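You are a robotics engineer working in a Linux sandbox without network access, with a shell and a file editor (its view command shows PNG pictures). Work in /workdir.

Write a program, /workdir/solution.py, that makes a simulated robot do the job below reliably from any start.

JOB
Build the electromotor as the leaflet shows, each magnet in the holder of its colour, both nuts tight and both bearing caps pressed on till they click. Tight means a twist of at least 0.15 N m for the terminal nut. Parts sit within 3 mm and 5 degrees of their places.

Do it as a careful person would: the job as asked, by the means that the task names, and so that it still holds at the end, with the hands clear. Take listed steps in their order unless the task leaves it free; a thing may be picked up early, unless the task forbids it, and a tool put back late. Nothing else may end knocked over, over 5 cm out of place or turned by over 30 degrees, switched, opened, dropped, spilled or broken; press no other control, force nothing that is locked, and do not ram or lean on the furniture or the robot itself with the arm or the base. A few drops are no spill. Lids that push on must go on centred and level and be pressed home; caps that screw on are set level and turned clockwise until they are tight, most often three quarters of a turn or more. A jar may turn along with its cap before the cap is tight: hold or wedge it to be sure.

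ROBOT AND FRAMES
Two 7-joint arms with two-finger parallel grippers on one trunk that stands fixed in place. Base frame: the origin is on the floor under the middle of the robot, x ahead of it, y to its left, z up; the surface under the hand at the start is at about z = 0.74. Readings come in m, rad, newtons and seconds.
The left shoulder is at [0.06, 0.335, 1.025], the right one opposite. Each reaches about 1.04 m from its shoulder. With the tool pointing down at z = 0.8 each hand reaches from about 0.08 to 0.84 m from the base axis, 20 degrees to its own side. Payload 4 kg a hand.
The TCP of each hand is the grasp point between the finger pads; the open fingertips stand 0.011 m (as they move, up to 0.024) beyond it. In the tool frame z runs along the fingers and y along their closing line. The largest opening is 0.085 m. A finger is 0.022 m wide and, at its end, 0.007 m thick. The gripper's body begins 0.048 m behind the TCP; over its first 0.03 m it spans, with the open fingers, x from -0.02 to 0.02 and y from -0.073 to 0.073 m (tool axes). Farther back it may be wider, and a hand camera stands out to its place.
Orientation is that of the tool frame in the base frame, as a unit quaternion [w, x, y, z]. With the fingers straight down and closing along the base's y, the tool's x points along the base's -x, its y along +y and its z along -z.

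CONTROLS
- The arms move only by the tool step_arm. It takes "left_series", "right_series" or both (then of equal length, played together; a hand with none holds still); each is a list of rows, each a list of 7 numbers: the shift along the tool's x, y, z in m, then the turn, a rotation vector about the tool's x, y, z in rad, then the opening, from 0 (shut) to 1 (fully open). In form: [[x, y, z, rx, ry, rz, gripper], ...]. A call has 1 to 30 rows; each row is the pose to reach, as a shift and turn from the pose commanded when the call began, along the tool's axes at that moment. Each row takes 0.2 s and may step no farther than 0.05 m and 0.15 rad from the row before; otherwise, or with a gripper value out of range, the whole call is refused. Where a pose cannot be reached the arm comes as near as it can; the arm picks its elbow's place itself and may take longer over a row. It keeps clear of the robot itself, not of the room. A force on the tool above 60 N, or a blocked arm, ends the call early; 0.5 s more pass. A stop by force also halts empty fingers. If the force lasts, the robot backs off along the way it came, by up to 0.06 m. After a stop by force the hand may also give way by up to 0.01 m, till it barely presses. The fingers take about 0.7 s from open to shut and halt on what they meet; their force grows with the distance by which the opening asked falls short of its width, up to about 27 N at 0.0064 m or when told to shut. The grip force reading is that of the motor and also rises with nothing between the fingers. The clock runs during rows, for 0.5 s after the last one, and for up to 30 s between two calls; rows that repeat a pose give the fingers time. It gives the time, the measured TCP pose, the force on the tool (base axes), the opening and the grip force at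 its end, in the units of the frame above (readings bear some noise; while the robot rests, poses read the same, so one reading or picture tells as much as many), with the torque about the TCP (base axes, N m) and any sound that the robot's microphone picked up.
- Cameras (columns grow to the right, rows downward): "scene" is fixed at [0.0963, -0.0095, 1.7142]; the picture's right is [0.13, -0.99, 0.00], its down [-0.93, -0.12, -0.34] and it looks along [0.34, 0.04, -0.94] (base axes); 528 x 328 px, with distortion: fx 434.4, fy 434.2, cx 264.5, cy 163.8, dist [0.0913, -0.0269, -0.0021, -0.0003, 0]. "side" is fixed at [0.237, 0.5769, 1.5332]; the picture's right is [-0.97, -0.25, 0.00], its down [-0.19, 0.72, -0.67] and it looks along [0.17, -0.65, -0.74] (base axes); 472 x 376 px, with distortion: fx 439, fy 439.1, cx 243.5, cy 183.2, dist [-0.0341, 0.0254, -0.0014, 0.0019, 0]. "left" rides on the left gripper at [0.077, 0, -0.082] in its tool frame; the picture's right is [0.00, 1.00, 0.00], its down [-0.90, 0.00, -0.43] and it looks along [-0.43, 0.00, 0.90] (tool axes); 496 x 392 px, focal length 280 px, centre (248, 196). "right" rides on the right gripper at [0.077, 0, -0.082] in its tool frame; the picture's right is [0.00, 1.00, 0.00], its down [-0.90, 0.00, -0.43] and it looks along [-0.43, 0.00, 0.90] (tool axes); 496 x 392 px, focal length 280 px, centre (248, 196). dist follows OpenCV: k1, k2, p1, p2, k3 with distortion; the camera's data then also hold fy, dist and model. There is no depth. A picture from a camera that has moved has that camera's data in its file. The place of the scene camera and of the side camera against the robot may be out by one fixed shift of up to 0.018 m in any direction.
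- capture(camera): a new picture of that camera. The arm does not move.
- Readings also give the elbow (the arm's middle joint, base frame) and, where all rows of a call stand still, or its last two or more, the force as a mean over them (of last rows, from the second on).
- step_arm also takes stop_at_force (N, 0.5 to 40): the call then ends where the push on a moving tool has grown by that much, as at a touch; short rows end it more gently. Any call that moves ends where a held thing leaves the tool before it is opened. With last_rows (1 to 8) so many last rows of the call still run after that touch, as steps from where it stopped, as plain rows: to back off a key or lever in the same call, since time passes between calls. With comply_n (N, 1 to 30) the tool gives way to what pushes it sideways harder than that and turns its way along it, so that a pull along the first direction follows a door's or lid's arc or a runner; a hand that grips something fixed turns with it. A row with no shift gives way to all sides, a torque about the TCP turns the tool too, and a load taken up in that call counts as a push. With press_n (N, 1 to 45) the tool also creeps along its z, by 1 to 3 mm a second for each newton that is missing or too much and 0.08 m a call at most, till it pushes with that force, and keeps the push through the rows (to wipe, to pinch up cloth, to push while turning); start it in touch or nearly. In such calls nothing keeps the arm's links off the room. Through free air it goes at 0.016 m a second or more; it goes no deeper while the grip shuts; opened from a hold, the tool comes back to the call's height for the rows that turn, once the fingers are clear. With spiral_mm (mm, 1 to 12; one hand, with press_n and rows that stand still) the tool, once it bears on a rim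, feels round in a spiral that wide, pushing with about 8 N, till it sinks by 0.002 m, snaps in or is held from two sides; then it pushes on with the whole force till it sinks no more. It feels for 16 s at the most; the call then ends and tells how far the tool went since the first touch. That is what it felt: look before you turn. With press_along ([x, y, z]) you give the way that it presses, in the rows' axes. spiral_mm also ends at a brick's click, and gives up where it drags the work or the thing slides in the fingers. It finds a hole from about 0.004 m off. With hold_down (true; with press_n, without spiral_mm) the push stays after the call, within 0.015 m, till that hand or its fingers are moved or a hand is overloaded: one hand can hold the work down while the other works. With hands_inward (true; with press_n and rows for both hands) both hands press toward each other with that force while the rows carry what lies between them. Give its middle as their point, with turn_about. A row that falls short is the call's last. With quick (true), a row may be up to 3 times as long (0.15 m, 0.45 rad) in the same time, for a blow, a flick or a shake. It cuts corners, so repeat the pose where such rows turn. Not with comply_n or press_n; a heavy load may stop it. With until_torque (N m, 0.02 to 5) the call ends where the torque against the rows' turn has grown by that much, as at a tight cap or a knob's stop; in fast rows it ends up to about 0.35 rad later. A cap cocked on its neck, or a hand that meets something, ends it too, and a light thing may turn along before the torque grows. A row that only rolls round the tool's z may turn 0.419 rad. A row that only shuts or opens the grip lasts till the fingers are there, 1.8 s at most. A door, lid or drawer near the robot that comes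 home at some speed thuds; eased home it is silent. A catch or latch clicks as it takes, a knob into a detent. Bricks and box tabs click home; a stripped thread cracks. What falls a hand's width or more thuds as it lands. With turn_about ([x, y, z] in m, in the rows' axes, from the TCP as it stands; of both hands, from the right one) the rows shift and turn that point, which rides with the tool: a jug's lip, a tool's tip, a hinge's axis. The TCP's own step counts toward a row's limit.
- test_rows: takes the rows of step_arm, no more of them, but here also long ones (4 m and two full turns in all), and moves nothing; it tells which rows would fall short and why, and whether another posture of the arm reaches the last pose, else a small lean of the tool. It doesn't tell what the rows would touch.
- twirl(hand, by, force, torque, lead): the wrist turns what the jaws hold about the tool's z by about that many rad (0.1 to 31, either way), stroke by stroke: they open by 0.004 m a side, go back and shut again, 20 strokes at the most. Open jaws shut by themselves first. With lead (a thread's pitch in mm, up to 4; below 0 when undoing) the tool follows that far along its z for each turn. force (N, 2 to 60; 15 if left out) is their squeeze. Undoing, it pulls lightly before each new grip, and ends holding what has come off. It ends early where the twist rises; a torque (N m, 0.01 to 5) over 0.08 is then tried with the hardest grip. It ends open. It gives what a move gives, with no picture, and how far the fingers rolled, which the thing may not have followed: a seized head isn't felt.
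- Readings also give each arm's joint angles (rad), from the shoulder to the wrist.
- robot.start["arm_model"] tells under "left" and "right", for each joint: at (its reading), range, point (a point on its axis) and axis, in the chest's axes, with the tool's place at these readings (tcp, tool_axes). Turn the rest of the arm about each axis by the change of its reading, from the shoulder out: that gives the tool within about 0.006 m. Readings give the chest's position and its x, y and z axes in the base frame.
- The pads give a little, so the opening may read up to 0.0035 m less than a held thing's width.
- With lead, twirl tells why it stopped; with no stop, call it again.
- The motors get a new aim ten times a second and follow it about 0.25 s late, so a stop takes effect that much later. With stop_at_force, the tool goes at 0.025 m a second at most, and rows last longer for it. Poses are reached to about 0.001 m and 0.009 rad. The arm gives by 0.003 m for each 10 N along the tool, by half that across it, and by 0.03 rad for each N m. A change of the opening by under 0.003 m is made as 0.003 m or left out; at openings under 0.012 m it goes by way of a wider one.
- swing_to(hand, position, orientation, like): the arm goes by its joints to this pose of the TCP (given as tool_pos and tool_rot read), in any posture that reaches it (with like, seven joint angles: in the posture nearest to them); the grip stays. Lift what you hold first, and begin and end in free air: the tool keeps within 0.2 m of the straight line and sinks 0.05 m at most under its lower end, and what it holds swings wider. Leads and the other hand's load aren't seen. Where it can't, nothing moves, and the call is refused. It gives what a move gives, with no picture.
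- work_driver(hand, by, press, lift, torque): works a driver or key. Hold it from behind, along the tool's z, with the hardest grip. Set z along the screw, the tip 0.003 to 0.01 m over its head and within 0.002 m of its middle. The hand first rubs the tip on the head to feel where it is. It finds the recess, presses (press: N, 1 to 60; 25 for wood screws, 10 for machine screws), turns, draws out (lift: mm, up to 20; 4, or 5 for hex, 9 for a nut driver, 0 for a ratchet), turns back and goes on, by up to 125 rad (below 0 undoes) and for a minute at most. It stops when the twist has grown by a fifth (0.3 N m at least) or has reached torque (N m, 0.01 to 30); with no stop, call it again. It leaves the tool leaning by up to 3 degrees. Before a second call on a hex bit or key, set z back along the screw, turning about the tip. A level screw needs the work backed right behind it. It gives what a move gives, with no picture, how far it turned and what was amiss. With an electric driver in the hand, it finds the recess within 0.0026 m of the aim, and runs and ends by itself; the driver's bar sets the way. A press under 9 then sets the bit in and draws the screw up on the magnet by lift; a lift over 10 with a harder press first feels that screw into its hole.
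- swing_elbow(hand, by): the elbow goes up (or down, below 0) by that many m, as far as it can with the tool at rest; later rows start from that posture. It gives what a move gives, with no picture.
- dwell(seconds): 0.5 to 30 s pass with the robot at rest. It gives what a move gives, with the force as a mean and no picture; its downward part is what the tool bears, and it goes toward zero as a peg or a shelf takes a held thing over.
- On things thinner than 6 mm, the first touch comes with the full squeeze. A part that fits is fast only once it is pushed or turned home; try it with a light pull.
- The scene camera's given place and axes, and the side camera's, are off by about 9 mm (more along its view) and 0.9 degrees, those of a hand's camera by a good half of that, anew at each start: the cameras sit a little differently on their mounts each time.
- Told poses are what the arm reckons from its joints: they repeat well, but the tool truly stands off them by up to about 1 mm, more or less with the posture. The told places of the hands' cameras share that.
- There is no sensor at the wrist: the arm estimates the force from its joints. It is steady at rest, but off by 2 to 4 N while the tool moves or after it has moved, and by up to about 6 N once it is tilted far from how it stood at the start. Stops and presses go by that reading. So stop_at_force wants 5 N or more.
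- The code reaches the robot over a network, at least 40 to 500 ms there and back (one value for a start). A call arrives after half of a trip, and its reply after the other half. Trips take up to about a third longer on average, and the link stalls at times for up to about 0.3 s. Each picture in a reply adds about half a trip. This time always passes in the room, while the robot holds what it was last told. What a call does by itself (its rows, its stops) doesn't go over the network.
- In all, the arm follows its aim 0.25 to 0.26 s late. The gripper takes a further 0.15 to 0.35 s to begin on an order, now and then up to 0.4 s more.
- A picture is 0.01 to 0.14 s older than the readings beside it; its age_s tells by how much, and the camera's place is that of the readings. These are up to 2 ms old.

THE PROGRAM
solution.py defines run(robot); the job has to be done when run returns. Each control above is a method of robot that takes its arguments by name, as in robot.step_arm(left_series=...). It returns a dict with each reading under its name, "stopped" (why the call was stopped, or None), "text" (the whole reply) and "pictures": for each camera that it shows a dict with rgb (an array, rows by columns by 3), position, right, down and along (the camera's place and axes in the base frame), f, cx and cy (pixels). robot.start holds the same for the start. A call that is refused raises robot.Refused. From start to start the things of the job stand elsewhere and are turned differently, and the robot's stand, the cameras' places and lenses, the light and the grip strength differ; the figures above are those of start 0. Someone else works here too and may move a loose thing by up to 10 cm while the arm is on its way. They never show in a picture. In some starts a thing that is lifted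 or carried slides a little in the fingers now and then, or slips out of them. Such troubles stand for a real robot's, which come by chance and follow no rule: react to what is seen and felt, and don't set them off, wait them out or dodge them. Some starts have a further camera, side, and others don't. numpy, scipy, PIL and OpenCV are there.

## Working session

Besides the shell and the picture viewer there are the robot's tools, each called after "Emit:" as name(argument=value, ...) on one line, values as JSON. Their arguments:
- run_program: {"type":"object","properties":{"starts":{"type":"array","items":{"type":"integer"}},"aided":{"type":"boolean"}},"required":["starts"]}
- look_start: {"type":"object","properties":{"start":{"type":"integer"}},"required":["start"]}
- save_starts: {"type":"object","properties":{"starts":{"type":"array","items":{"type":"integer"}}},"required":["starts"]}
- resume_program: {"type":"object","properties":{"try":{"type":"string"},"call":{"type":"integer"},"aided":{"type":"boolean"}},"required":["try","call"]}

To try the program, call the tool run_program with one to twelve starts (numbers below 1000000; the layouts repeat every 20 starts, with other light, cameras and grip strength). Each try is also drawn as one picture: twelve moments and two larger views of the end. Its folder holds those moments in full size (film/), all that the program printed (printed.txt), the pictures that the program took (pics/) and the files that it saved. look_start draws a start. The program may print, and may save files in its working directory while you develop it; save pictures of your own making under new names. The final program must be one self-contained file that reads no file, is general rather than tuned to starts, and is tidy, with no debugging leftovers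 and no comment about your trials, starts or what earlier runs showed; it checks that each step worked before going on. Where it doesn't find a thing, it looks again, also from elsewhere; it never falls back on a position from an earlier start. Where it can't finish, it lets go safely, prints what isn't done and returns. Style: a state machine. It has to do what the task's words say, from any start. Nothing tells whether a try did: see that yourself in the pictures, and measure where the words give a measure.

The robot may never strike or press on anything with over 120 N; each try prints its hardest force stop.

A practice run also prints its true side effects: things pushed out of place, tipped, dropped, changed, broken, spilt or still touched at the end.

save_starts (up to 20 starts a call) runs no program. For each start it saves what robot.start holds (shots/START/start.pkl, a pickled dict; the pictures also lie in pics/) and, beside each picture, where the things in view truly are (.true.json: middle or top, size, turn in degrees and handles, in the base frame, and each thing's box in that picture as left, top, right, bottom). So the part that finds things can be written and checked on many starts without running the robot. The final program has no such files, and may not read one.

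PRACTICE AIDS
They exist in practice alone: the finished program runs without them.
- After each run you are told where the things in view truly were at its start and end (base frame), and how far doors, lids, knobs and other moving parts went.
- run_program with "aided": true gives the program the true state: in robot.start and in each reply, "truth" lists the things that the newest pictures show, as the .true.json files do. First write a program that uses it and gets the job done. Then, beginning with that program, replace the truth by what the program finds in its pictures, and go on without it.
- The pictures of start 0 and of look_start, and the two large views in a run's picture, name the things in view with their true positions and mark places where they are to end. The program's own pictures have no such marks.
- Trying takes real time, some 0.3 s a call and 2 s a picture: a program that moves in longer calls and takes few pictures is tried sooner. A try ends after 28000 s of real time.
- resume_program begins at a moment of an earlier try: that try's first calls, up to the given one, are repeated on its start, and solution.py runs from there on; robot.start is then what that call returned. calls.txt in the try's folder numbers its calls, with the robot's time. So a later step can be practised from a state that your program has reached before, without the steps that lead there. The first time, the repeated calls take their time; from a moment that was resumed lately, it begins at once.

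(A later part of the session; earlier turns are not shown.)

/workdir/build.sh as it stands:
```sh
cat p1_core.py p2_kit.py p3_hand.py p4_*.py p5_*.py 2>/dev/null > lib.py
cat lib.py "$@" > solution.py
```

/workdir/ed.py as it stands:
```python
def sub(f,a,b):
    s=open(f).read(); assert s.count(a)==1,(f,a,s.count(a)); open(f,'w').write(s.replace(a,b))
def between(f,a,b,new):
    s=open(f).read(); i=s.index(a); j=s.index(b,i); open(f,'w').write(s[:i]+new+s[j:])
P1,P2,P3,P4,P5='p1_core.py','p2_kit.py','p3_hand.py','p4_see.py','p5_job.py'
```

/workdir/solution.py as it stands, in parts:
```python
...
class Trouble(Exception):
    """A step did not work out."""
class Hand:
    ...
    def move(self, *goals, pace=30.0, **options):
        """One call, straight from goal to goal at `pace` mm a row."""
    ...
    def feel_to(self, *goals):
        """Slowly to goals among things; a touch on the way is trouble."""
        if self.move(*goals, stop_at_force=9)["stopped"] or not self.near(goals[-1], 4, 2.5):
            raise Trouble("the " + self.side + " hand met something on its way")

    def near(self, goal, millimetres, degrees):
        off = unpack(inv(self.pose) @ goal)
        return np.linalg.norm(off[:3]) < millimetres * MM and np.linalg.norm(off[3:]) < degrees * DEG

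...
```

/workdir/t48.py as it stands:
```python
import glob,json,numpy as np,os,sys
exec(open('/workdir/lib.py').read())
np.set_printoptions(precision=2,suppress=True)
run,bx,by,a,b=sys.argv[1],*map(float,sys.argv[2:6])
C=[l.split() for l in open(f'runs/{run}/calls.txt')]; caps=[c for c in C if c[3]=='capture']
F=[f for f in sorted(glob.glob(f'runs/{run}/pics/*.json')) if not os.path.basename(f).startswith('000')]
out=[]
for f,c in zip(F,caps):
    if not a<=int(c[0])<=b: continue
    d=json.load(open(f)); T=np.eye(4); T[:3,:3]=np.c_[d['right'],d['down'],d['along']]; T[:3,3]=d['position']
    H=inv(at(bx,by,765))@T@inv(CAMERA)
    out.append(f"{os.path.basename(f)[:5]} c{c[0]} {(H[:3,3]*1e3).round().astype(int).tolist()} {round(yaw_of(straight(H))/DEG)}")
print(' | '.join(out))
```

```bash
cd /workdir && python3 - <<'E'
from ed import *
sub(P3,'''        """Slowly to goals among things; a touch on the way is trouble."""
        if self.move(*goals, stop_at_force=9)["stopped"] or not self.near(goals[-1], 4, 2.5):
            raise Trouble("the " + self.side + " hand met something on its way")
''','''        """Slowly to goals among things, with a correction if it ends off the last; a touch on the way is trouble."""
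        for way in goals, goals[-1:]:
            if self.move(*way, stop_at_force=9)["stopped"]:
                raise Trouble("the " + self.side + " hand was stopped on its way")
            if self.near(goals[-1], 4, 2.5):
                return
        raise Trouble("the " + self.side + " hand does not get to its goal")
''')
E
sh build.sh && cp solution.py solution.clean053.bak && python3 -m py_compile solution.py && awk 'length>120' solution.py | wc -l; diff solution.clean049.bak solution.py
```

```text
0
719,721c719,725
<         """Slowly to goals among things; a touch on the way is trouble."""
<         if self.move(*goals, stop_at_force=9)["stopped"] or not self.near(goals[-1], 4, 2.5):
<             raise Trouble("the " + self.side + " hand met something on its way")
---
>         """Slowly to goals among things, with a correction if it ends off the last; a touch on the way is trouble."""
>         for way in goals, goals[-1:]:
>             if self.move(*way, stop_at_force=9)["stopped"]:
>                 raise Trouble("the " + self.side + " hand was stopped on its way")
>             if self.near(goals[-1], 4, 2.5):
>                 return
>         raise Trouble("the " + self.side + " hand does not get to its goal")
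```

Emit:
run_program(starts=[710,711,712,713,714,716,718,719,722,724])

```text
start 710: the program ran to its end; ended at 652 s after 304 calls; force stops 0; side effects: none; picture: runs/053_start710/film.png
truly, at the start (base frame, m): bearing post middle [0.44, 0.22, 0.789], turned -90.0 degrees; bearing post middle [0.44, 0.155, 0.789], turned -90.0 degrees; wound armature middle [0.61, -0.223, 0.787], turned 0.0 degrees; red magnet block middle [0.59, 0.225, 0.785], turned -90.0 degrees; blue magnet block middle [0.59, 0.15, 0.785], turned -90.0 degrees; brush holder middle [0.494, -0.165, 0.79], turned -90.0 degrees; brush holder middle [0.494, -0.22, 0.79], turned -90.0 degrees; bearing cap middle [0.51, 0.22, 0.772], turned -90.0 degrees; bearing cap middle [0.51, 0.155, 0.772], turned -90.0 degrees; terminal nut middle [0.43, -0.28, 0.772], turned -90.0 degrees; terminal nut middle [0.495, -0.28, 0.772], turned -90.0 degrees; motor base middle [0.52, -0.015, 0.786], turned -90.0 degrees; electromotor board middle [0.525, -0.025, 0.765], turned -90.0 degrees; electromotor leaflet middle [0.83, -0.025, 0.873], turned -79.0 degrees
truly, at the end (base frame, m): bearing post middle [0.52, 0.04, 0.805], turned -90.0 degrees; bearing post middle [0.521, -0.073, 0.805], turned -90.0 degrees; wound armature middle [0.521, -0.013, 0.819], turned 0.0 degrees; red magnet block middle [0.494, -0.005, 0.815], turned -90.0 degrees; blue magnet block middle [0.546, -0.005, 0.815], turned -90.0 degrees; brush holder middle [0.49, -0.053, 0.806], turned -90.0 degrees; brush holder middle [0.551, -0.052, 0.806], turned 90.0 degrees; bearing cap middle [0.52, 0.04, 0.832], turned -90.0 degrees; bearing cap middle [0.521, -0.073, 0.832], turned -90.0 degrees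; terminal nut middle [0.564, -0.053, 0.8], turned -180.0 degrees; terminal nut middle [0.476, -0.053, 0.8], turned -118.0 degrees; motor base middle [0.52, -0.015, 0.786], turned -90.0 degrees; electromotor board middle [0.525, -0.025, 0.765], turned -90.0 degrees; electromotor leaflet middle [0.83, -0.025, 0.873], turned -79.0 degrees
trouble: the right arm was stopped: stopped in row 5 (right hand): the held thing left the tool; the commanded pose is now the measured one

start 711: the program ran to its end; ended at 888 s after 414 calls; force stops 0; side effects: none; picture: runs/053_start711/film.png
truly, at the start (base frame, m): bearing post middle [0.34, 0.32, 0.789], turned -90.0 degrees; bearing post middle [0.34, 0.255, 0.789], turned -90.0 degrees; wound armature middle [0.51, -0.123, 0.787], turned 0.0 degrees; red magnet block middle [0.49, 0.325, 0.785], turned -90.0 degrees; blue magnet block middle [0.49, 0.25, 0.785], turned -90.0 degrees; brush holder middle [0.394, -0.065, 0.79], turned -90.0 degrees; brush holder middle [0.394, -0.12, 0.79], turned -90.0 degrees; bearing cap middle [0.41, 0.32, 0.772], turned -90.0 degrees; bearing cap middle [0.41, 0.255, 0.772], turned -90.0 degrees; terminal nut middle [0.33, -0.18, 0.772], turned -90.0 degrees; terminal nut middle [0.395, -0.18, 0.772], turned -90.0 degrees; motor base middle [0.42, 0.085, 0.786], turned -90.0 degrees; electromotor board middle [0.425, 0.075, 0.765], turned -90.0 degrees; electromotor leaflet middle [0.72, 0.045, 0.873], turned -94.0 degrees
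truly, at the end (base frame, m): bearing post middle [0.421, 0.14, 0.805], turned -90.0 degrees; bearing post middle [0.42, 0.027, 0.805], turned -90.0 degrees; wound armature middle [0.421, 0.087, 0.819], turned 180.0 degrees; red magnet block middle [0.394, 0.095, 0.815], turned -91.0 degrees; blue magnet block middle [0.446, 0.095, 0.815], turned 89.0 degrees; brush holder middle [0.39, 0.047, 0.806], turned -89.0 degrees; brush holder middle [0.451, 0.046, 0.806], turned 90.0 degrees; bearing cap middle [0.421, 0.14, 0.832], turned -90.0 degrees; bearing cap middle [0.42, 0.027, 0.832], turned -90.0 degrees; terminal nut middle [0.464, 0.047, 0.8], turned -171.0 degrees; terminal nut middle [0.376, 0.047, 0.8], turned -99.0 degrees; motor base middle [0.42, 0.085, 0.786], turned -90.0 degrees; electromotor board middle [0.425, 0.075, 0.765], turned -90.0 degrees; electromotor leaflet middle [0.72, 0.045, 0.873], turned -94.0 degrees
trouble: the right arm was stopped: stopped in row 4 (right hand): the held thing left the tool; the commanded pose is now the measured one
trouble: the left arm was stopped: stopped in row 4 (left hand): the held thing left the tool; the commanded pose is now the measured one

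start 712: the program ran to its end; ended at 715 s after 330 calls; force stops 0; side effects: none; picture: runs/053_start712/film.png
truly, at the start (base frame, m): bearing post middle [0.34, 0.32, 0.789], turned -90.0 degrees; bearing post middle [0.34, 0.255, 0.789], turned -90.0 degrees; wound armature middle [0.51, -0.123, 0.787], turned 0.0 degrees; red magnet block middle [0.49, 0.325, 0.785], turned -90.0 degrees; blue magnet block middle [0.49, 0.25, 0.785], turned -90.0 degrees; brush holder middle [0.394, -0.065, 0.79], turned -90.0 degrees; brush holder middle [0.394, -0.12, 0.79], turned -90.0 degrees; bearing cap middle [0.41, 0.32, 0.772], turned -90.0 degrees; bearing cap middle [0.41, 0.255, 0.772], turned -90.0 degrees; terminal nut middle [0.33, -0.18, 0.772], turned -90.0 degrees; terminal nut middle [0.395, -0.18, 0.772], turned -90.0 degrees; motor base middle [0.42, 0.085, 0.786], turned -90.0 degrees; electromotor board middle [0.425, 0.075, 0.765], turned -90.0 degrees; electromotor leaflet middle [0.727, 0.039, 0.873], turned -89.0 degrees
truly, at the end (base frame, m): bearing post middle [0.421, 0.139, 0.805], turned -90.0 degrees; bearing post middle [0.42, 0.027, 0.805], turned -90.0 degrees; wound armature middle [0.421, 0.087, 0.819], turned 0.0 degrees; red magnet block middle [0.394, 0.095, 0.815], turned -90.0 degrees; blue magnet block middle [0.446, 0.094, 0.815], turned -90.0 degrees; brush holder middle [0.39, 0.046, 0.806], turned -90.0 degrees; brush holder middle [0.451, 0.047, 0.806], turned 90.0 degrees; bearing cap middle [0.421, 0.139, 0.832], turned -90.0 degrees; bearing cap middle [0.42, 0.027, 0.832], turned -90.0 degrees; terminal nut middle [0.464, 0.047, 0.8], turned 170.0 degrees; terminal nut middle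 [0.376, 0.047, 0.8], turned -100.0 degrees; motor base middle [0.42, 0.085, 0.786], turned -90.0 degrees; electromotor board middle [0.425, 0.075, 0.765], turned -90.0 degrees; electromotor leaflet middle [0.727, 0.039, 0.873], turned -89.0 degrees
trouble: the left arm was stopped: stopped in row 4 (left hand): the held thing left the tool; the commanded pose is now the measured one

start 713: the program ran to its end; ended at 608 s after 288 calls; force stops 0; side effects: none; picture: runs/053_start713/film.png
truly, at the start (base frame, m): bearing post middle [0.39, 0.22, 0.789], turned -90.0 degrees; bearing post middle [0.39, 0.155, 0.789], turned -90.0 degrees; wound armature middle [0.56, -0.223, 0.787], turned 0.0 degrees; red magnet block middle [0.54, 0.225, 0.785], turned -90.0 degrees; blue magnet block middle [0.54, 0.15, 0.785], turned -90.0 degrees; brush holder middle [0.444, -0.165, 0.79], turned -90.0 degrees; brush holder middle [0.444, -0.22, 0.79], turned -90.0 degrees; bearing cap middle [0.46, 0.22, 0.772], turned -90.0 degrees; bearing cap middle [0.46, 0.155, 0.772], turned -90.0 degrees; terminal nut middle [0.38, -0.28, 0.772], turned -90.0 degrees; terminal nut middle [0.445, -0.28, 0.772], turned -90.0 degrees; motor base middle [0.47, -0.015, 0.786], turned -90.0 degrees; electromotor board middle [0.475, -0.025, 0.765], turned -90.0 degrees; electromotor leaflet middle [0.76, -0.077, 0.873], turned -91.0 degrees
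truly, at the end (base frame, m): bearing post middle [0.471, 0.04, 0.805], turned -90.0 degrees; bearing post middle [0.47, -0.073, 0.805], turned -90.0 degrees; wound armature middle [0.47, -0.013, 0.819], turned -1.0 degrees; red magnet block middle [0.444, -0.005, 0.815], turned -90.0 degrees; blue magnet block middle [0.497, -0.005, 0.815], turned -91.0 degrees; brush holder middle [0.44, -0.053, 0.806], turned -90.0 degrees; brush holder middle [0.501, -0.053, 0.806], turned 90.0 degrees; bearing cap middle [0.471, 0.04, 0.832], turned -90.0 degrees; bearing cap middle [0.47, -0.073, 0.832], turned -90.0 degrees; terminal nut middle [0.514, -0.053, 0.8], turned -156.0 degrees; terminal nut middle [0.426, -0.053, 0.8], turned -103.0 degrees; motor base middle [0.47, -0.015, 0.786], turned -90.0 degrees; electromotor board middle [0.475, -0.025, 0.765], turned -90.0 degrees; electromotor leaflet middle [0.76, -0.077, 0.873], turned -91.0 degrees

start 714: the program ran to its end; ended at 703 s after 287 calls; force stops 0; side effects: none; picture: runs/053_start714/film.png
truly, at the start (base frame, m): bearing post middle [0.39, 0.27, 0.789], turned -90.0 degrees; bearing post middle [0.39, 0.205, 0.789], turned -90.0 degrees; wound armature middle [0.56, -0.173, 0.787], turned 0.0 degrees; red magnet block middle [0.54, 0.275, 0.785], turned -90.0 degrees; blue magnet block middle [0.54, 0.2, 0.785], turned -90.0 degrees; brush holder middle [0.444, -0.115, 0.79], turned -90.0 degrees; brush holder middle [0.444, -0.17, 0.79], turned -90.0 degrees; bearing cap middle [0.46, 0.27, 0.772], turned -90.0 degrees; bearing cap middle [0.46, 0.205, 0.772], turned -90.0 degrees; terminal nut middle [0.38, -0.23, 0.772], turned -90.0 degrees; terminal nut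 middle [0.445, -0.23, 0.772], turned -90.0 degrees; motor base middle [0.47, 0.035, 0.786], turned -90.0 degrees; electromotor board middle [0.475, 0.025, 0.765], turned -90.0 degrees; electromotor leaflet middle [0.785, 0.149, 0.873], turned -89.0 degrees
truly, at the end (base frame, m): bearing post middle [0.47, 0.09, 0.805], turned -90.0 degrees; bearing post middle [0.471, -0.023, 0.805], turned -90.0 degrees; wound armature middle [0.471, 0.037, 0.819], turned 0.0 degrees; red magnet block middle [0.444, 0.045, 0.815], turned -89.0 degrees; blue magnet block middle [0.496, 0.045, 0.815], turned -89.0 degrees; brush holder middle [0.441, -0.004, 0.806], turned -90.0 degrees; brush holder middle [0.501, -0.003, 0.806], turned 91.0 degrees; bearing cap middle [0.47, 0.09, 0.832], turned -90.0 degrees; bearing cap middle [0.471, -0.023, 0.832], turned -90.0 degrees; terminal nut middle [0.515, -0.003, 0.8], turned -159.0 degrees; terminal nut middle [0.427, -0.003, 0.8], turned -89.0 degrees; motor base middle [0.47, 0.035, 0.786], turned -90.0 degrees; electromotor board middle [0.475, 0.025, 0.765], turned -90.0 degrees; electromotor leaflet middle [0.785, 0.149, 0.873], turned -89.0 degrees

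start 716: the program ran to its end; ended at 680 s after 307 calls; force stops 0; side effects: none; picture: runs/053_start716/film.png
truly, at the start (base frame, m): bearing post middle [0.34, 0.27, 0.789], turned -90.0 degrees; bearing post middle [0.34, 0.205, 0.789], turned -90.0 degrees; wound armature middle [0.51, -0.173, 0.787], turned 0.0 degrees; red magnet block middle [0.49, 0.275, 0.785], turned -90.0 degrees; blue magnet block middle [0.49, 0.2, 0.785], turned -90.0 degrees; brush holder middle [0.394, -0.115, 0.79], turned -90.0 degrees; brush holder middle [0.394, -0.17, 0.79], turned -90.0 degrees; bearing cap middle [0.41, 0.27, 0.772], turned -90.0 degrees; bearing cap middle [0.41, 0.205, 0.772], turned -90.0 degrees; terminal nut middle [0.33, -0.23, 0.772], turned -90.0 degrees; terminal nut middle [0.395, -0.23, 0.772], turned -90.0 degrees; motor base middle [0.42, 0.035, 0.786], turned -90.0 degrees; electromotor board middle [0.425, 0.025, 0.765], turned -90.0 degrees; electromotor leaflet middle [0.748, 0.043, 0.873], turned -108.0 degrees
truly, at the end (base frame, m): bearing post middle [0.42, 0.09, 0.805], turned -90.0 degrees; bearing post middle [0.42, -0.023, 0.805], turned -90.0 degrees; wound armature middle [0.42, 0.037, 0.819], turned 0.0 degrees; red magnet block middle [0.394, 0.044, 0.815], turned -90.0 degrees; blue magnet block middle [0.446, 0.045, 0.815], turned -90.0 degrees; brush holder middle [0.39, -0.004, 0.806], turned -89.0 degrees; brush holder middle [0.45, -0.003, 0.806], turned 91.0 degrees; bearing cap middle [0.42, 0.09, 0.832], turned -90.0 degrees; bearing cap middle [0.42, -0.023, 0.832], turned -90.0 degrees; terminal nut middle [0.464, -0.003, 0.8], turned -178.0 degrees; terminal nut middle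 [0.376, -0.003, 0.8], turned -136.0 degrees; motor base middle [0.42, 0.035, 0.786], turned -90.0 degrees; electromotor board middle [0.425, 0.025, 0.765], turned -90.0 degrees; electromotor leaflet middle [0.748, 0.043, 0.873], turned -108.0 degrees
trouble: the bearing cap is not between the fingers

start 718: the program ran to its end; ended at 739 s after 310 calls; force stops 0; side effects: none; picture: runs/053_start718/film.png
truly, at the start (base frame, m): bearing post middle [0.34, 0.17, 0.789], turned -90.0 degrees; bearing post middle [0.34, 0.105, 0.789], turned -90.0 degrees; wound armature middle [0.51, -0.273, 0.787], turned 0.0 degrees; red magnet block middle [0.49, 0.175, 0.785], turned -90.0 degrees; blue magnet block middle [0.49, 0.1, 0.785], turned -90.0 degrees; brush holder middle [0.394, -0.215, 0.79], turned -90.0 degrees; brush holder middle [0.394, -0.27, 0.79], turned -90.0 degrees; bearing cap middle [0.41, 0.17, 0.772], turned -90.0 degrees; bearing cap middle [0.41, 0.105, 0.772], turned -90.0 degrees; terminal nut middle [0.33, -0.33, 0.772], turned -90.0 degrees; terminal nut middle [0.395, -0.33, 0.772], turned -90.0 degrees; motor base middle [0.42, -0.065, 0.786], turned -90.0 degrees; electromotor board middle [0.425, -0.075, 0.765], turned -90.0 degrees; electromotor leaflet middle [0.716, -0.154, 0.873], turned -88.0 degrees
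truly, at the end (base frame, m): bearing post middle [0.421, -0.01, 0.805], turned -91.0 degrees; bearing post middle [0.42, -0.123, 0.805], turned -90.0 degrees; wound armature middle [0.421, -0.063, 0.819], turned -1.0 degrees; red magnet block middle [0.394, -0.055, 0.815], turned -90.0 degrees; blue magnet block middle [0.447, -0.055, 0.815], turned -91.0 degrees; brush holder middle [0.39, -0.103, 0.806], turned -90.0 degrees; brush holder middle [0.451, -0.103, 0.806], turned 90.0 degrees; bearing cap middle [0.42, -0.123, 0.832], turned -90.0 degrees; bearing cap middle [0.421, -0.01, 0.832], turned -91.0 degrees; terminal nut middle [0.464, -0.103, 0.8], turned -148.0 degrees; terminal nut middle [0.376, -0.103, 0.8], turned -103.0 degrees; motor base middle [0.42, -0.065, 0.786], turned -90.0 degrees; electromotor board middle [0.425, -0.075, 0.765], turned -90.0 degrees; electromotor leaflet middle [0.716, -0.154, 0.873], turned -88.0 degrees
trouble: the bearing cap is not between the fingers

start 719: the program ran to its end; ended at 644 s after 293 calls; force stops 0; side effects: none; picture: runs/053_start719/film.png
truly, at the start (base frame, m): bearing post middle [0.39, 0.22, 0.789], turned -90.0 degrees; bearing post middle [0.39, 0.155, 0.789], turned -90.0 degrees; wound armature middle [0.56, -0.223, 0.787], turned 0.0 degrees; red magnet block middle [0.54, 0.225, 0.785], turned -90.0 degrees; blue magnet block middle [0.54, 0.15, 0.785], turned -90.0 degrees; brush holder middle [0.444, -0.165, 0.79], turned -90.0 degrees; brush holder middle [0.444, -0.22, 0.79], turned -90.0 degrees; bearing cap middle [0.46, 0.22, 0.772], turned -90.0 degrees; bearing cap middle [0.46, 0.155, 0.772], turned -90.0 degrees; terminal nut middle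 [0.38, -0.28, 0.772], turned -90.0 degrees; terminal nut middle [0.445, -0.28, 0.772], turned -90.0 degrees; motor base middle [0.47, -0.015, 0.786], turned -90.0 degrees; electromotor board middle [0.475, -0.025, 0.765], turned -90.0 degrees; electromotor leaflet middle [0.779, -0.074, 0.873], turned -80.0 degrees
truly, at the end (base frame, m): bearing post middle [0.471, 0.039, 0.805], turned -90.0 degrees; bearing post middle [0.471, -0.074, 0.805], turned -90.0 degrees; wound armature middle [0.471, -0.013, 0.819], turned 0.0 degrees; red magnet block middle [0.445, -0.006, 0.815], turned -90.0 degrees; blue magnet block middle [0.497, -0.005, 0.815], turned -90.0 degrees; brush holder middle [0.441, -0.053, 0.806], turned -89.0 degrees; brush holder middle [0.501, -0.053, 0.806], turned 91.0 degrees; bearing cap middle [0.471, 0.039, 0.832], turned -90.0 degrees; bearing cap middle [0.471, -0.074, 0.832], turned -90.0 degrees; terminal nut middle [0.515, -0.053, 0.8], turned -165.0 degrees; terminal nut middle [0.427, -0.054, 0.8], turned -103.0 degrees; motor base middle [0.471, -0.015, 0.786], turned -90.0 degrees; electromotor board middle [0.475, -0.025, 0.765], turned -90.0 degrees; electromotor leaflet middle [0.779, -0.074, 0.873], turned -80.0 degrees

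start 722: the program ran to its end; ended at 607 s after 286 calls; force stops 0; side effects: none; picture: runs/053_start722/film.png
truly, at the start (base frame, m): bearing post middle [0.39, 0.22, 0.789], turned -90.0 degrees; bearing post middle [0.39, 0.155, 0.789], turned -90.0 degrees; wound armature middle [0.56, -0.223, 0.787], turned 0.0 degrees; red magnet block middle [0.54, 0.225, 0.785], turned -90.0 degrees; blue magnet block middle [0.54, 0.15, 0.785], turned -90.0 degrees; brush holder middle [0.444, -0.165, 0.79], turned -90.0 degrees; brush holder middle [0.444, -0.22, 0.79], turned -90.0 degrees; bearing cap middle [0.46, 0.22, 0.772], turned -90.0 degrees; bearing cap middle [0.46, 0.155, 0.772], turned -90.0 degrees; terminal nut middle [0.38, -0.28, 0.772], turned -90.0 degrees; terminal nut middle [0.445, -0.28, 0.772], turned -90.0 degrees; motor base middle [0.47, -0.015, 0.786], turned -90.0 degrees; electromotor board middle [0.475, -0.025, 0.765], turned -90.0 degrees; electromotor leaflet middle [0.785, 0.06, 0.873], turned -100.0 degrees
truly, at the end (base frame, m): bearing post middle [0.47, 0.04, 0.805], turned -90.0 degrees; bearing post middle [0.47, -0.073, 0.805], turned -90.0 degrees; wound armature middle [0.47, -0.014, 0.819], turned 0.0 degrees; red magnet block middle [0.444, -0.005, 0.815], turned -90.0 degrees; blue magnet block middle [0.496, -0.005, 0.815], turned -90.0 degrees; brush holder middle [0.44, -0.053, 0.806], turned -90.0 degrees; brush holder middle [0.5, -0.052, 0.806], turned 91.0 degrees; bearing cap middle [0.47, 0.04, 0.832], turned -90.0 degrees; bearing cap middle [0.47, -0.073, 0.832], turned -90.0 degrees; terminal nut middle [0.514, -0.053, 0.8], turned -157.0 degrees; terminal nut middle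 [0.426, -0.053, 0.8], turned -98.0 degrees; motor base middle [0.47, -0.015, 0.786], turned -90.0 degrees; electromotor board middle [0.475, -0.025, 0.765], turned -90.0 degrees; electromotor leaflet middle [0.785, 0.06, 0.873], turned -100.0 degrees

start 724: the program ran to its end; ended at 687 s after 288 calls; force stops 0; side effects: none; picture: runs/053_start724/film.png
truly, at the start (base frame, m): bearing post middle [0.44, 0.32, 0.789], turned -90.0 degrees; bearing post middle [0.44, 0.255, 0.789], turned -90.0 degrees; wound armature middle [0.61, -0.123, 0.787], turned 0.0 degrees; red magnet block middle [0.59, 0.325, 0.785], turned -90.0 degrees; blue magnet block middle [0.59, 0.25, 0.785], turned -90.0 degrees; brush holder middle [0.494, -0.065, 0.79], turned -90.0 degrees; brush holder middle [0.494, -0.12, 0.79], turned -90.0 degrees; bearing cap middle [0.51, 0.32, 0.772], turned -90.0 degrees; bearing cap middle [0.51, 0.255, 0.772], turned -90.0 degrees; terminal nut middle [0.43, -0.18, 0.772], turned -90.0 degrees; terminal nut middle [0.495, -0.18, 0.772], turned -90.0 degrees; motor base middle [0.52, 0.085, 0.786], turned -90.0 degrees; electromotor board middle [0.525, 0.075, 0.765], turned -90.0 degrees; electromotor leaflet middle [0.812, 0.033, 0.873], turned -87.0 degrees
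truly, at the end (base frame, m): bearing post middle [0.521, 0.139, 0.805], turned -90.0 degrees; bearing post middle [0.52, 0.027, 0.805], turned -90.0 degrees; wound armature middle [0.521, 0.087, 0.819], turned 0.0 degrees; red magnet block middle [0.495, 0.095, 0.815], turned -90.0 degrees; blue magnet block middle [0.546, 0.094, 0.815], turned -91.0 degrees; brush holder middle [0.49, 0.047, 0.806], turned -89.0 degrees; brush holder middle [0.55, 0.047, 0.806], turned 90.0 degrees; bearing cap middle [0.521, 0.14, 0.832], turned -90.0 degrees; bearing cap middle [0.52, 0.027, 0.832], turned -90.0 degrees; terminal nut middle [0.564, 0.046, 0.8], turned -162.0 degrees; terminal nut middle [0.476, 0.047, 0.8], turned -100.0 degrees; motor base middle [0.52, 0.085, 0.786], turned -90.0 degrees; electromotor board middle [0.525, 0.075, 0.765], turned -90.0 degrees; electromotor leaflet middle [0.812, 0.033, 0.873], turned -87.0 degrees
```

```bash
cd /workdir; python3 t48.py 053_start716 420 35 205 240; python3 t48.py 053_start718 420 -65 205 240; ls runs/053_start711/pics/*.png | tail -3
```

```text
251_r c208 [0, 10, 110] -90 | 255_l c211 [-9, 168, 111] 90 | 258_l c214 [-8, 169, 26] 89 | 262_l c218 [-8, 169, 107] 45 | 265_l c221 [-9, 169, 98] -86 | 267_l c223 [-8, 169, 99] 160 | 270_l c225 [-86, 213, 98] 47 | 273_l c228 [-86, 213, 98] -83 | 275_l c230 [-87, 213, 99] 163 | 278_l c233 [-88, 213, 26] 79 | 280_l c235 [-87, 213, 26] 79 | 285_l c239 [1, -59, 102] 91
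249_r c206 [0, 11, 110] -90 | 252_l c209 [-10, 169, 111] 90 | 255_l c212 [-9, 168, 26] 89 | 259_l c216 [-8, 168, 106] 32 | 263_l c219 [-9, 169, 99] -98 | 265_l c221 [-8, 169, 98] 147 | 267_l c223 [-8, 234, 99] 40 | 270_l c226 [-8, 234, 98] -90 | 272_l c228 [-8, 234, 99] 155 | 276_l c231 [-10, 235, 26] 90 | 278_l c233 [-9, 235, 25] 90 | 282_l c237 [0, -58, 101] 90
runs/053_start711/pics/458_left.png
runs/053_start711/pics/461_left.png
runs/053_start711/pics/463_left.png
```

Emit:
run_program(starts=[740,741,743,745,746,747,748,749,755,757])

```text
start 740: the program ran to its end; ended at 618 s after 286 calls; force stops 0; side effects: none; picture: runs/054_start740/film.png
truly, at the start (base frame, m): bearing post middle [0.34, 0.27, 0.789], turned -90.0 degrees; bearing post middle [0.34, 0.205, 0.789], turned -90.0 degrees; wound armature middle [0.51, -0.173, 0.787], turned 0.0 degrees; red magnet block middle [0.49, 0.275, 0.785], turned -90.0 degrees; blue magnet block middle [0.49, 0.2, 0.785], turned -90.0 degrees; brush holder middle [0.394, -0.115, 0.79], turned -90.0 degrees; brush holder middle [0.394, -0.17, 0.79], turned -90.0 degrees; bearing cap middle [0.41, 0.27, 0.772], turned -90.0 degrees; bearing cap middle [0.41, 0.205, 0.772], turned -90.0 degrees; terminal nut middle [0.33, -0.23, 0.772], turned -90.0 degrees; terminal nut middle [0.395, -0.23, 0.772], turned -90.0 degrees; electromotor leaflet middle [0.726, -0.065, 0.873], turned -97.0 degrees; motor base middle [0.42, 0.035, 0.786], turned -90.0 degrees; electromotor board middle [0.425, 0.025, 0.765], turned -90.0 degrees
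truly, at the end (base frame, m): bearing post middle [0.42, 0.09, 0.805], turned -90.0 degrees; bearing post middle [0.421, -0.023, 0.805], turned -90.0 degrees; wound armature middle [0.42, 0.036, 0.819], turned 0.0 degrees; red magnet block middle [0.394, 0.045, 0.815], turned -89.0 degrees; blue magnet block middle [0.446, 0.045, 0.815], turned -90.0 degrees; brush holder middle [0.39, -0.003, 0.806], turned -90.0 degrees; brush holder middle [0.45, -0.003, 0.806], turned 91.0 degrees; bearing cap middle [0.42, 0.09, 0.832], turned -90.0 degrees; bearing cap middle [0.421, -0.023, 0.832], turned -90.0 degrees; terminal nut middle [0.464, -0.003, 0.8], turned -162.0 degrees; terminal nut middle [0.376, -0.003, 0.8], turned -101.0 degrees; motor base middle [0.42, 0.035, 0.786], turned -90.0 degrees; electromotor board middle [0.425, 0.025, 0.765], turned -90.0 degrees; electromotor leaflet middle [0.726, -0.065, 0.873], turned -97.0 degrees

start 741: the program ran to its end; ended at 632 s after 298 calls; force stops 0; side effects: none; picture: runs/054_start741/film.png
truly, at the start (base frame, m): bearing post middle [0.39, 0.17, 0.789], turned -90.0 degrees; bearing post middle [0.39, 0.105, 0.789], turned -90.0 degrees; wound armature middle [0.56, -0.273, 0.787], turned 0.0 degrees; red magnet block middle [0.54, 0.175, 0.785], turned -90.0 degrees; blue magnet block middle [0.54, 0.1, 0.785], turned -90.0 degrees; brush holder middle [0.444, -0.215, 0.79], turned -90.0 degrees; brush holder middle [0.444, -0.27, 0.79], turned -90.0 degrees; bearing cap middle [0.46, 0.17, 0.772], turned -90.0 degrees; bearing cap middle [0.46, 0.105, 0.772], turned -90.0 degrees; terminal nut middle [0.38, -0.33, 0.772], turned -90.0 degrees; terminal nut middle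 [0.445, -0.33, 0.772], turned -90.0 degrees; motor base middle [0.47, -0.065, 0.786], turned -90.0 degrees; electromotor board middle [0.475, -0.075, 0.765], turned -90.0 degrees; electromotor leaflet middle [0.793, -0.076, 0.873], turned -105.0 degrees
truly, at the end (base frame, m): bearing post middle [0.471, -0.01, 0.805], turned -90.0 degrees; bearing post middle [0.47, -0.123, 0.805], turned -90.0 degrees; wound armature middle [0.471, -0.064, 0.819], turned 0.0 degrees; red magnet block middle [0.445, -0.055, 0.815], turned -90.0 degrees; blue magnet block middle [0.497, -0.055, 0.815], turned -89.0 degrees; brush holder middle [0.44, -0.103, 0.806], turned -90.0 degrees; brush holder middle [0.501, -0.103, 0.806], turned 90.0 degrees; bearing cap middle [0.471, -0.01, 0.832], turned -90.0 degrees; bearing cap middle [0.47, -0.123, 0.832], turned -90.0 degrees; terminal nut middle [0.514, -0.103, 0.8], turned -157.0 degrees; terminal nut middle [0.426, -0.103, 0.8], turned -101.0 degrees; motor base middle [0.47, -0.065, 0.786], turned -90.0 degrees; electromotor board middle [0.475, -0.075, 0.765], turned -90.0 degrees; electromotor leaflet middle [0.793, -0.076, 0.873], turned -105.0 degrees

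start 743: the program ran to its end; ended at 616 s after 287 calls; force stops 0; side effects: none; picture: runs/054_start743/film.png
truly, at the start (base frame, m): bearing post middle [0.34, 0.27, 0.789], turned -90.0 degrees; bearing post middle [0.34, 0.205, 0.789], turned -90.0 degrees; wound armature middle [0.51, -0.173, 0.787], turned 0.0 degrees; red magnet block middle [0.49, 0.275, 0.785], turned -90.0 degrees; blue magnet block middle [0.49, 0.2, 0.785], turned -90.0 degrees; brush holder middle [0.394, -0.115, 0.79], turned -90.0 degrees; brush holder middle [0.394, -0.17, 0.79], turned -90.0 degrees; bearing cap middle [0.41, 0.27, 0.772], turned -90.0 degrees; bearing cap middle [0.41, 0.205, 0.772], turned -90.0 degrees; terminal nut middle [0.33, -0.23, 0.772], turned -90.0 degrees; terminal nut middle [0.395, -0.23, 0.772], turned -90.0 degrees; motor base middle [0.42, 0.035, 0.786], turned -90.0 degrees; electromotor board middle [0.425, 0.025, 0.765], turned -90.0 degrees; electromotor leaflet middle [0.732, 0.142, 0.873], turned -101.0 degrees
truly, at the end (base frame, m): bearing post middle [0.421, 0.09, 0.805], turned -90.0 degrees; bearing post middle [0.42, -0.023, 0.805], turned -91.0 degrees; wound armature middle [0.421, 0.036, 0.819], turned 0.0 degrees; red magnet block middle [0.394, 0.045, 0.815], turned -91.0 degrees; blue magnet block middle [0.446, 0.045, 0.815], turned -91.0 degrees; brush holder middle [0.39, -0.003, 0.806], turned -91.0 degrees; brush holder middle [0.45, -0.003, 0.806], turned 90.0 degrees; bearing cap middle [0.421, 0.09, 0.832], turned -90.0 degrees; bearing cap middle [0.42, -0.023, 0.832], turned -91.0 degrees; terminal nut middle [0.464, -0.004, 0.8], turned -176.0 degrees; terminal nut middle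 [0.376, -0.003, 0.8], turned -103.0 degrees; motor base middle [0.42, 0.035, 0.786], turned -90.0 degrees; electromotor board middle [0.425, 0.025, 0.765], turned -90.0 degrees; electromotor leaflet middle [0.732, 0.142, 0.873], turned -101.0 degrees

start 745: the program ran to its end; ended at 780 s after 333 calls; force stops 0; side effects: none; picture: runs/054_start745/film.png
truly, at the start (base frame, m): bearing post middle [0.34, 0.22, 0.789], turned -90.0 degrees; bearing post middle [0.34, 0.155, 0.789], turned -90.0 degrees; wound armature middle [0.51, -0.223, 0.787], turned 0.0 degrees; red magnet block middle [0.49, 0.225, 0.785], turned -90.0 degrees; blue magnet block middle [0.49, 0.15, 0.785], turned -90.0 degrees; brush holder middle [0.394, -0.165, 0.79], turned -90.0 degrees; brush holder middle [0.394, -0.22, 0.79], turned -90.0 degrees; bearing cap middle [0.41, 0.22, 0.772], turned -90.0 degrees; bearing cap middle [0.41, 0.155, 0.772], turned -90.0 degrees; terminal nut middle [0.33, -0.28, 0.772], turned -90.0 degrees; terminal nut middle [0.395, -0.28, 0.772], turned -90.0 degrees; electromotor leaflet middle [0.704, 0.101, 0.873], turned -93.0 degrees; motor base middle [0.42, -0.015, 0.786], turned -90.0 degrees; electromotor board middle [0.425, -0.025, 0.765], turned -90.0 degrees
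truly, at the end (base frame, m): bearing post middle [0.421, 0.04, 0.805], turned -90.0 degrees; bearing post middle [0.42, -0.073, 0.805], turned -90.0 degrees; wound armature middle [0.421, -0.013, 0.819], turned 0.0 degrees; red magnet block middle [0.394, -0.005, 0.815], turned -90.0 degrees; blue magnet block middle [0.446, -0.006, 0.815], turned -91.0 degrees; brush holder middle [0.39, -0.053, 0.806], turned -91.0 degrees; brush holder middle [0.451, -0.053, 0.806], turned 90.0 degrees; bearing cap middle [0.421, 0.04, 0.832], turned -90.0 degrees; bearing cap middle [0.42, -0.073, 0.832], turned -90.0 degrees; terminal nut middle [0.464, -0.053, 0.8], turned -160.0 degrees; terminal nut middle [0.376, -0.053, 0.8], turned -144.0 degrees; electromotor leaflet middle [0.704, 0.101, 0.873], turned -93.0 degrees; motor base middle [0.42, -0.015, 0.786], turned -90.0 degrees; electromotor board middle [0.425, -0.025, 0.765], turned -90.0 degrees
trouble: the right arm was stopped: stopped in row 5 (right hand): the held thing left the tool; the commanded pose is now the measured one
trouble: the right arm was stopped: stopped in row 4 (right hand): the held thing left the tool; the commanded pose is now the measured one

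start 746: the program ran to its end; ended at 746 s after 298 calls; force stops 0; side effects: none; picture: runs/054_start746/film.png
truly, at the start (base frame, m): bearing post middle [0.34, 0.27, 0.789], turned -90.0 degrees; bearing post middle [0.34, 0.205, 0.789], turned -90.0 degrees; wound armature middle [0.51, -0.173, 0.787], turned 0.0 degrees; red magnet block middle [0.49, 0.275, 0.785], turned -90.0 degrees; blue magnet block middle [0.49, 0.2, 0.785], turned -90.0 degrees; brush holder middle [0.394, -0.115, 0.79], turned -90.0 degrees; brush holder middle [0.394, -0.17, 0.79], turned -90.0 degrees; bearing cap middle [0.41, 0.27, 0.772], turned -90.0 degrees; bearing cap middle [0.41, 0.205, 0.772], turned -90.0 degrees; terminal nut middle [0.33, -0.23, 0.772], turned -90.0 degrees; terminal nut middle [0.395, -0.23, 0.772], turned -90.0 degrees; electromotor leaflet middle [0.7, 0.084, 0.873], turned -91.0 degrees; motor base middle [0.42, 0.035, 0.786], turned -90.0 degrees; electromotor board middle [0.425, 0.025, 0.765], turned -90.0 degrees
truly, at the end (base frame, m): bearing post middle [0.421, 0.09, 0.805], turned -90.0 degrees; bearing post middle [0.42, -0.023, 0.805], turned -90.0 degrees; wound armature middle [0.421, 0.037, 0.819], turned 0.0 degrees; red magnet block middle [0.394, 0.045, 0.815], turned -91.0 degrees; blue magnet block middle [0.446, 0.045, 0.815], turned -91.0 degrees; brush holder middle [0.39, -0.003, 0.806], turned -92.0 degrees; brush holder middle [0.451, -0.003, 0.806], turned 90.0 degrees; bearing cap middle [0.421, 0.09, 0.832], turned -90.0 degrees; bearing cap middle [0.42, -0.023, 0.832], turned -90.0 degrees; terminal nut middle [0.464, -0.003, 0.8], turned -177.0 degrees; terminal nut middle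 [0.376, -0.003, 0.8], turned -119.0 degrees; motor base middle [0.42, 0.035, 0.786], turned -90.0 degrees; electromotor board middle [0.425, 0.025, 0.765], turned -90.0 degrees; electromotor leaflet middle [0.7, 0.084, 0.873], turned -91.0 degrees

start 747: the program ran to its end; ended at 626 s after 292 calls; force stops 0; side effects: none; picture: runs/054_start747/film.png
truly, at the start (base frame, m): bearing post middle [0.39, 0.22, 0.789], turned -90.0 degrees; bearing post middle [0.39, 0.155, 0.789], turned -90.0 degrees; wound armature middle [0.56, -0.223, 0.787], turned 0.0 degrees; red magnet block middle [0.54, 0.225, 0.785], turned -90.0 degrees; blue magnet block middle [0.54, 0.15, 0.785], turned -90.0 degrees; brush holder middle [0.444, -0.165, 0.79], turned -90.0 degrees; brush holder middle [0.444, -0.22, 0.79], turned -90.0 degrees; bearing cap middle [0.46, 0.22, 0.772], turned -90.0 degrees; bearing cap middle [0.46, 0.155, 0.772], turned -90.0 degrees; terminal nut middle [0.38, -0.28, 0.772], turned -90.0 degrees; terminal nut middle [0.445, -0.28, 0.772], turned -90.0 degrees; motor base middle [0.47, -0.015, 0.786], turned -90.0 degrees; electromotor board middle [0.475, -0.025, 0.765], turned -90.0 degrees
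truly, at the end (base frame, m): bearing post middle [0.471, 0.04, 0.805], turned -90.0 degrees; bearing post middle [0.47, -0.073, 0.805], turned -91.0 degrees; wound armature middle [0.471, -0.013, 0.819], turned 0.0 degrees; red magnet block middle [0.444, -0.005, 0.815], turned -91.0 degrees; blue magnet block middle [0.496, -0.005, 0.815], turned -90.0 degrees; brush holder middle [0.44, -0.053, 0.806], turned -91.0 degrees; brush holder middle [0.5, -0.053, 0.806], turned 90.0 degrees; bearing cap middle [0.471, 0.04, 0.832], turned -90.0 degrees; bearing cap middle [0.47, -0.073, 0.832], turned -91.0 degrees; terminal nut middle [0.514, -0.053, 0.8], turned -147.0 degrees; terminal nut middle [0.426, -0.053, 0.8], turned -106.0 degrees; motor base middle [0.47, -0.015, 0.786], turned -90.0 degrees; electromotor board middle [0.475, -0.025, 0.765], turned -90.0 degrees; electromotor leaflet middle [0.793, 0.054, 0.873], turned -79.0 degrees

start 748: the program ran to its end; ended at 633 s after 288 calls; force stops 0; side effects: none; picture: runs/054_start748/film.png
truly, at the start (base frame, m): bearing post middle [0.34, 0.27, 0.789], turned -90.0 degrees; bearing post middle [0.34, 0.205, 0.789], turned -90.0 degrees; wound armature middle [0.51, -0.173, 0.787], turned 0.0 degrees; red magnet block middle [0.49, 0.275, 0.785], turned -90.0 degrees; blue magnet block middle [0.49, 0.2, 0.785], turned -90.0 degrees; brush holder middle [0.394, -0.115, 0.79], turned -90.0 degrees; brush holder middle [0.394, -0.17, 0.79], turned -90.0 degrees; bearing cap middle [0.41, 0.27, 0.772], turned -90.0 degrees; bearing cap middle [0.41, 0.205, 0.772], turned -90.0 degrees; terminal nut middle [0.33, -0.23, 0.772], turned -90.0 degrees; terminal nut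 middle [0.395, -0.23, 0.772], turned -90.0 degrees; motor base middle [0.42, 0.035, 0.786], turned -90.0 degrees; electromotor board middle [0.425, 0.025, 0.765], turned -90.0 degrees; electromotor leaflet middle [0.739, -0.034, 0.873], turned -90.0 degrees
truly, at the end (base frame, m): bearing post middle [0.421, 0.089, 0.805], turned -90.0 degrees; bearing post middle [0.42, -0.024, 0.805], turned -90.0 degrees; wound armature middle [0.421, 0.036, 0.819], turned 0.0 degrees; red magnet block middle [0.394, 0.045, 0.815], turned -90.0 degrees; blue magnet block middle [0.447, 0.045, 0.815], turned -90.0 degrees; brush holder middle [0.39, -0.004, 0.806], turned -90.0 degrees; brush holder middle [0.45, -0.003, 0.806], turned 90.0 degrees; bearing cap middle [0.421, 0.089, 0.832], turned -90.0 degrees; bearing cap middle [0.42, -0.024, 0.832], turned -90.0 degrees; terminal nut middle [0.464, -0.004, 0.8], turned -179.0 degrees; terminal nut middle [0.376, -0.003, 0.8], turned -105.0 degrees; motor base middle [0.42, 0.035, 0.786], turned -90.0 degrees; electromotor board middle [0.425, 0.025, 0.765], turned -90.0 degrees; electromotor leaflet middle [0.739, -0.034, 0.873], turned -90.0 degrees

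start 749: the program ran to its end; ended at 702 s after 290 calls; force stops 0; side effects: none; picture: runs/054_start749/film.png
truly, at the start (base frame, m): bearing post middle [0.39, 0.27, 0.789], turned -90.0 degrees; bearing post middle [0.39, 0.205, 0.789], turned -90.0 degrees; wound armature middle [0.56, -0.173, 0.787], turned 0.0 degrees; red magnet block middle [0.54, 0.275, 0.785], turned -90.0 degrees; blue magnet block middle [0.54, 0.2, 0.785], turned -90.0 degrees; brush holder middle [0.444, -0.115, 0.79], turned -90.0 degrees; brush holder middle [0.444, -0.17, 0.79], turned -90.0 degrees; bearing cap middle [0.46, 0.27, 0.772], turned -90.0 degrees; bearing cap middle [0.46, 0.205, 0.772], turned -90.0 degrees; terminal nut middle [0.38, -0.23, 0.772], turned -90.0 degrees; terminal nut middle [0.445, -0.23, 0.772], turned -90.0 degrees; motor base middle [0.47, 0.035, 0.786], turned -90.0 degrees; electromotor board middle [0.475, 0.025, 0.765], turned -90.0 degrees; electromotor leaflet middle [0.764, 0.112, 0.873], turned -90.0 degrees
truly, at the end (base frame, m): bearing post middle [0.471, 0.09, 0.805], turned -90.0 degrees; bearing post middle [0.47, -0.023, 0.805], turned -90.0 degrees; wound armature middle [0.471, 0.037, 0.819], turned 0.0 degrees; red magnet block middle [0.445, 0.045, 0.815], turned -90.0 degrees; blue magnet block middle [0.496, 0.045, 0.815], turned -90.0 degrees; brush holder middle [0.44, -0.003, 0.806], turned -89.0 degrees; brush holder middle [0.501, -0.003, 0.806], turned 90.0 degrees; bearing cap middle [0.471, 0.09, 0.832], turned -90.0 degrees; bearing cap middle [0.47, -0.023, 0.832], turned -90.0 degrees; terminal nut middle [0.514, -0.003, 0.8], turned -176.0 degrees; terminal nut middle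 [0.426, -0.003, 0.8], turned -116.0 degrees; motor base middle [0.47, 0.035, 0.786], turned -90.0 degrees; electromotor board middle [0.475, 0.025, 0.765], turned -90.0 degrees; electromotor leaflet middle [0.764, 0.112, 0.873], turned -90.0 degrees

start 755: the program ran to its end; ended at 729 s after 287 calls; force stops 0; side effects: none; picture: runs/054_start755/film.png
truly, at the start (base frame, m): bearing post middle [0.34, 0.37, 0.789], turned -90.0 degrees; bearing post middle [0.34, 0.305, 0.789], turned -90.0 degrees; wound armature middle [0.51, -0.073, 0.787], turned 0.0 degrees; red magnet block middle [0.49, 0.375, 0.785], turned -90.0 degrees; blue magnet block middle [0.49, 0.3, 0.785], turned -90.0 degrees; brush holder middle [0.394, -0.015, 0.79], turned -90.0 degrees; brush holder middle [0.394, -0.07, 0.79], turned -90.0 degrees; bearing cap middle [0.41, 0.37, 0.772], turned -90.0 degrees; bearing cap middle [0.41, 0.305, 0.772], turned -90.0 degrees; terminal nut middle [0.33, -0.13, 0.772], turned -90.0 degrees; terminal nut middle [0.395, -0.13, 0.772], turned -90.0 degrees; motor base middle [0.42, 0.135, 0.786], turned -90.0 degrees; electromotor board middle [0.425, 0.125, 0.765], turned -90.0 degrees
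truly, at the end (base frame, m): bearing post middle [0.42, 0.19, 0.805], turned -89.0 degrees; bearing post middle [0.421, 0.077, 0.805], turned -90.0 degrees; wound armature middle [0.42, 0.137, 0.819], turned 0.0 degrees; red magnet block middle [0.394, 0.145, 0.815], turned -90.0 degrees; blue magnet block middle [0.446, 0.145, 0.815], turned -90.0 degrees; brush holder middle [0.391, 0.097, 0.806], turned -90.0 degrees; brush holder middle [0.451, 0.098, 0.806], turned 91.0 degrees; bearing cap middle [0.42, 0.19, 0.832], turned -89.0 degrees; bearing cap middle [0.421, 0.077, 0.832], turned -90.0 degrees; terminal nut middle [0.464, 0.098, 0.8], turned 165.0 degrees; terminal nut middle [0.376, 0.097, 0.8], turned -120.0 degrees; motor base middle [0.42, 0.135, 0.786], turned -90.0 degrees; electromotor board middle [0.425, 0.125, 0.765], turned -90.0 degrees; electromotor leaflet middle [0.743, 0.06, 0.873], turned -106.0 degrees

start 757: the program ran to its end; ended at 671 s after 290 calls; force stops 0; side effects: none; picture: runs/054_start757/film.png
truly, at the start (base frame, m): bearing post middle [0.39, 0.37, 0.789], turned -90.0 degrees; bearing post middle [0.39, 0.305, 0.789], turned -90.0 degrees; wound armature middle [0.56, -0.073, 0.787], turned 0.0 degrees; red magnet block middle [0.54, 0.375, 0.785], turned -90.0 degrees; blue magnet block middle [0.54, 0.3, 0.785], turned -90.0 degrees; brush holder middle [0.444, -0.015, 0.79], turned -90.0 degrees; brush holder middle [0.444, -0.07, 0.79], turned -90.0 degrees; bearing cap middle [0.46, 0.37, 0.772], turned -90.0 degrees; bearing cap middle [0.46, 0.305, 0.772], turned -90.0 degrees; terminal nut middle [0.38, -0.13, 0.772], turned -90.0 degrees; terminal nut middle [0.445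, -0.13, 0.772], turned -90.0 degrees; motor base middle [0.47, 0.135, 0.786], turned -90.0 degrees; electromotor leaflet middle [0.79, 0.217, 0.873], turned -106.0 degrees; electromotor board middle [0.475, 0.125, 0.765], turned -90.0 degrees
truly, at the end (base frame, m): bearing post middle [0.47, 0.19, 0.805], turned -89.0 degrees; bearing post middle [0.471, 0.077, 0.805], turned -90.0 degrees; wound armature middle [0.471, 0.137, 0.819], turned 0.0 degrees; red magnet block middle [0.444, 0.144, 0.815], turned -90.0 degrees; blue magnet block middle [0.496, 0.145, 0.815], turned -89.0 degrees; brush holder middle [0.44, 0.096, 0.806], turned -90.0 degrees; brush holder middle [0.501, 0.097, 0.806], turned 91.0 degrees; bearing cap middle [0.47, 0.19, 0.832], turned -89.0 degrees; bearing cap middle [0.471, 0.077, 0.832], turned -90.0 degrees; terminal nut middle [0.514, 0.097, 0.8], turned 170.0 degrees; terminal nut middle [0.426, 0.097, 0.8], turned -117.0 degrees; motor base middle [0.47, 0.135, 0.786], turned -90.0 degrees; electromotor board middle [0.475, 0.125, 0.765], turned -90.0 degrees; electromotor leaflet middle [0.79, 0.217, 0.873], turned -106.0 degrees
```

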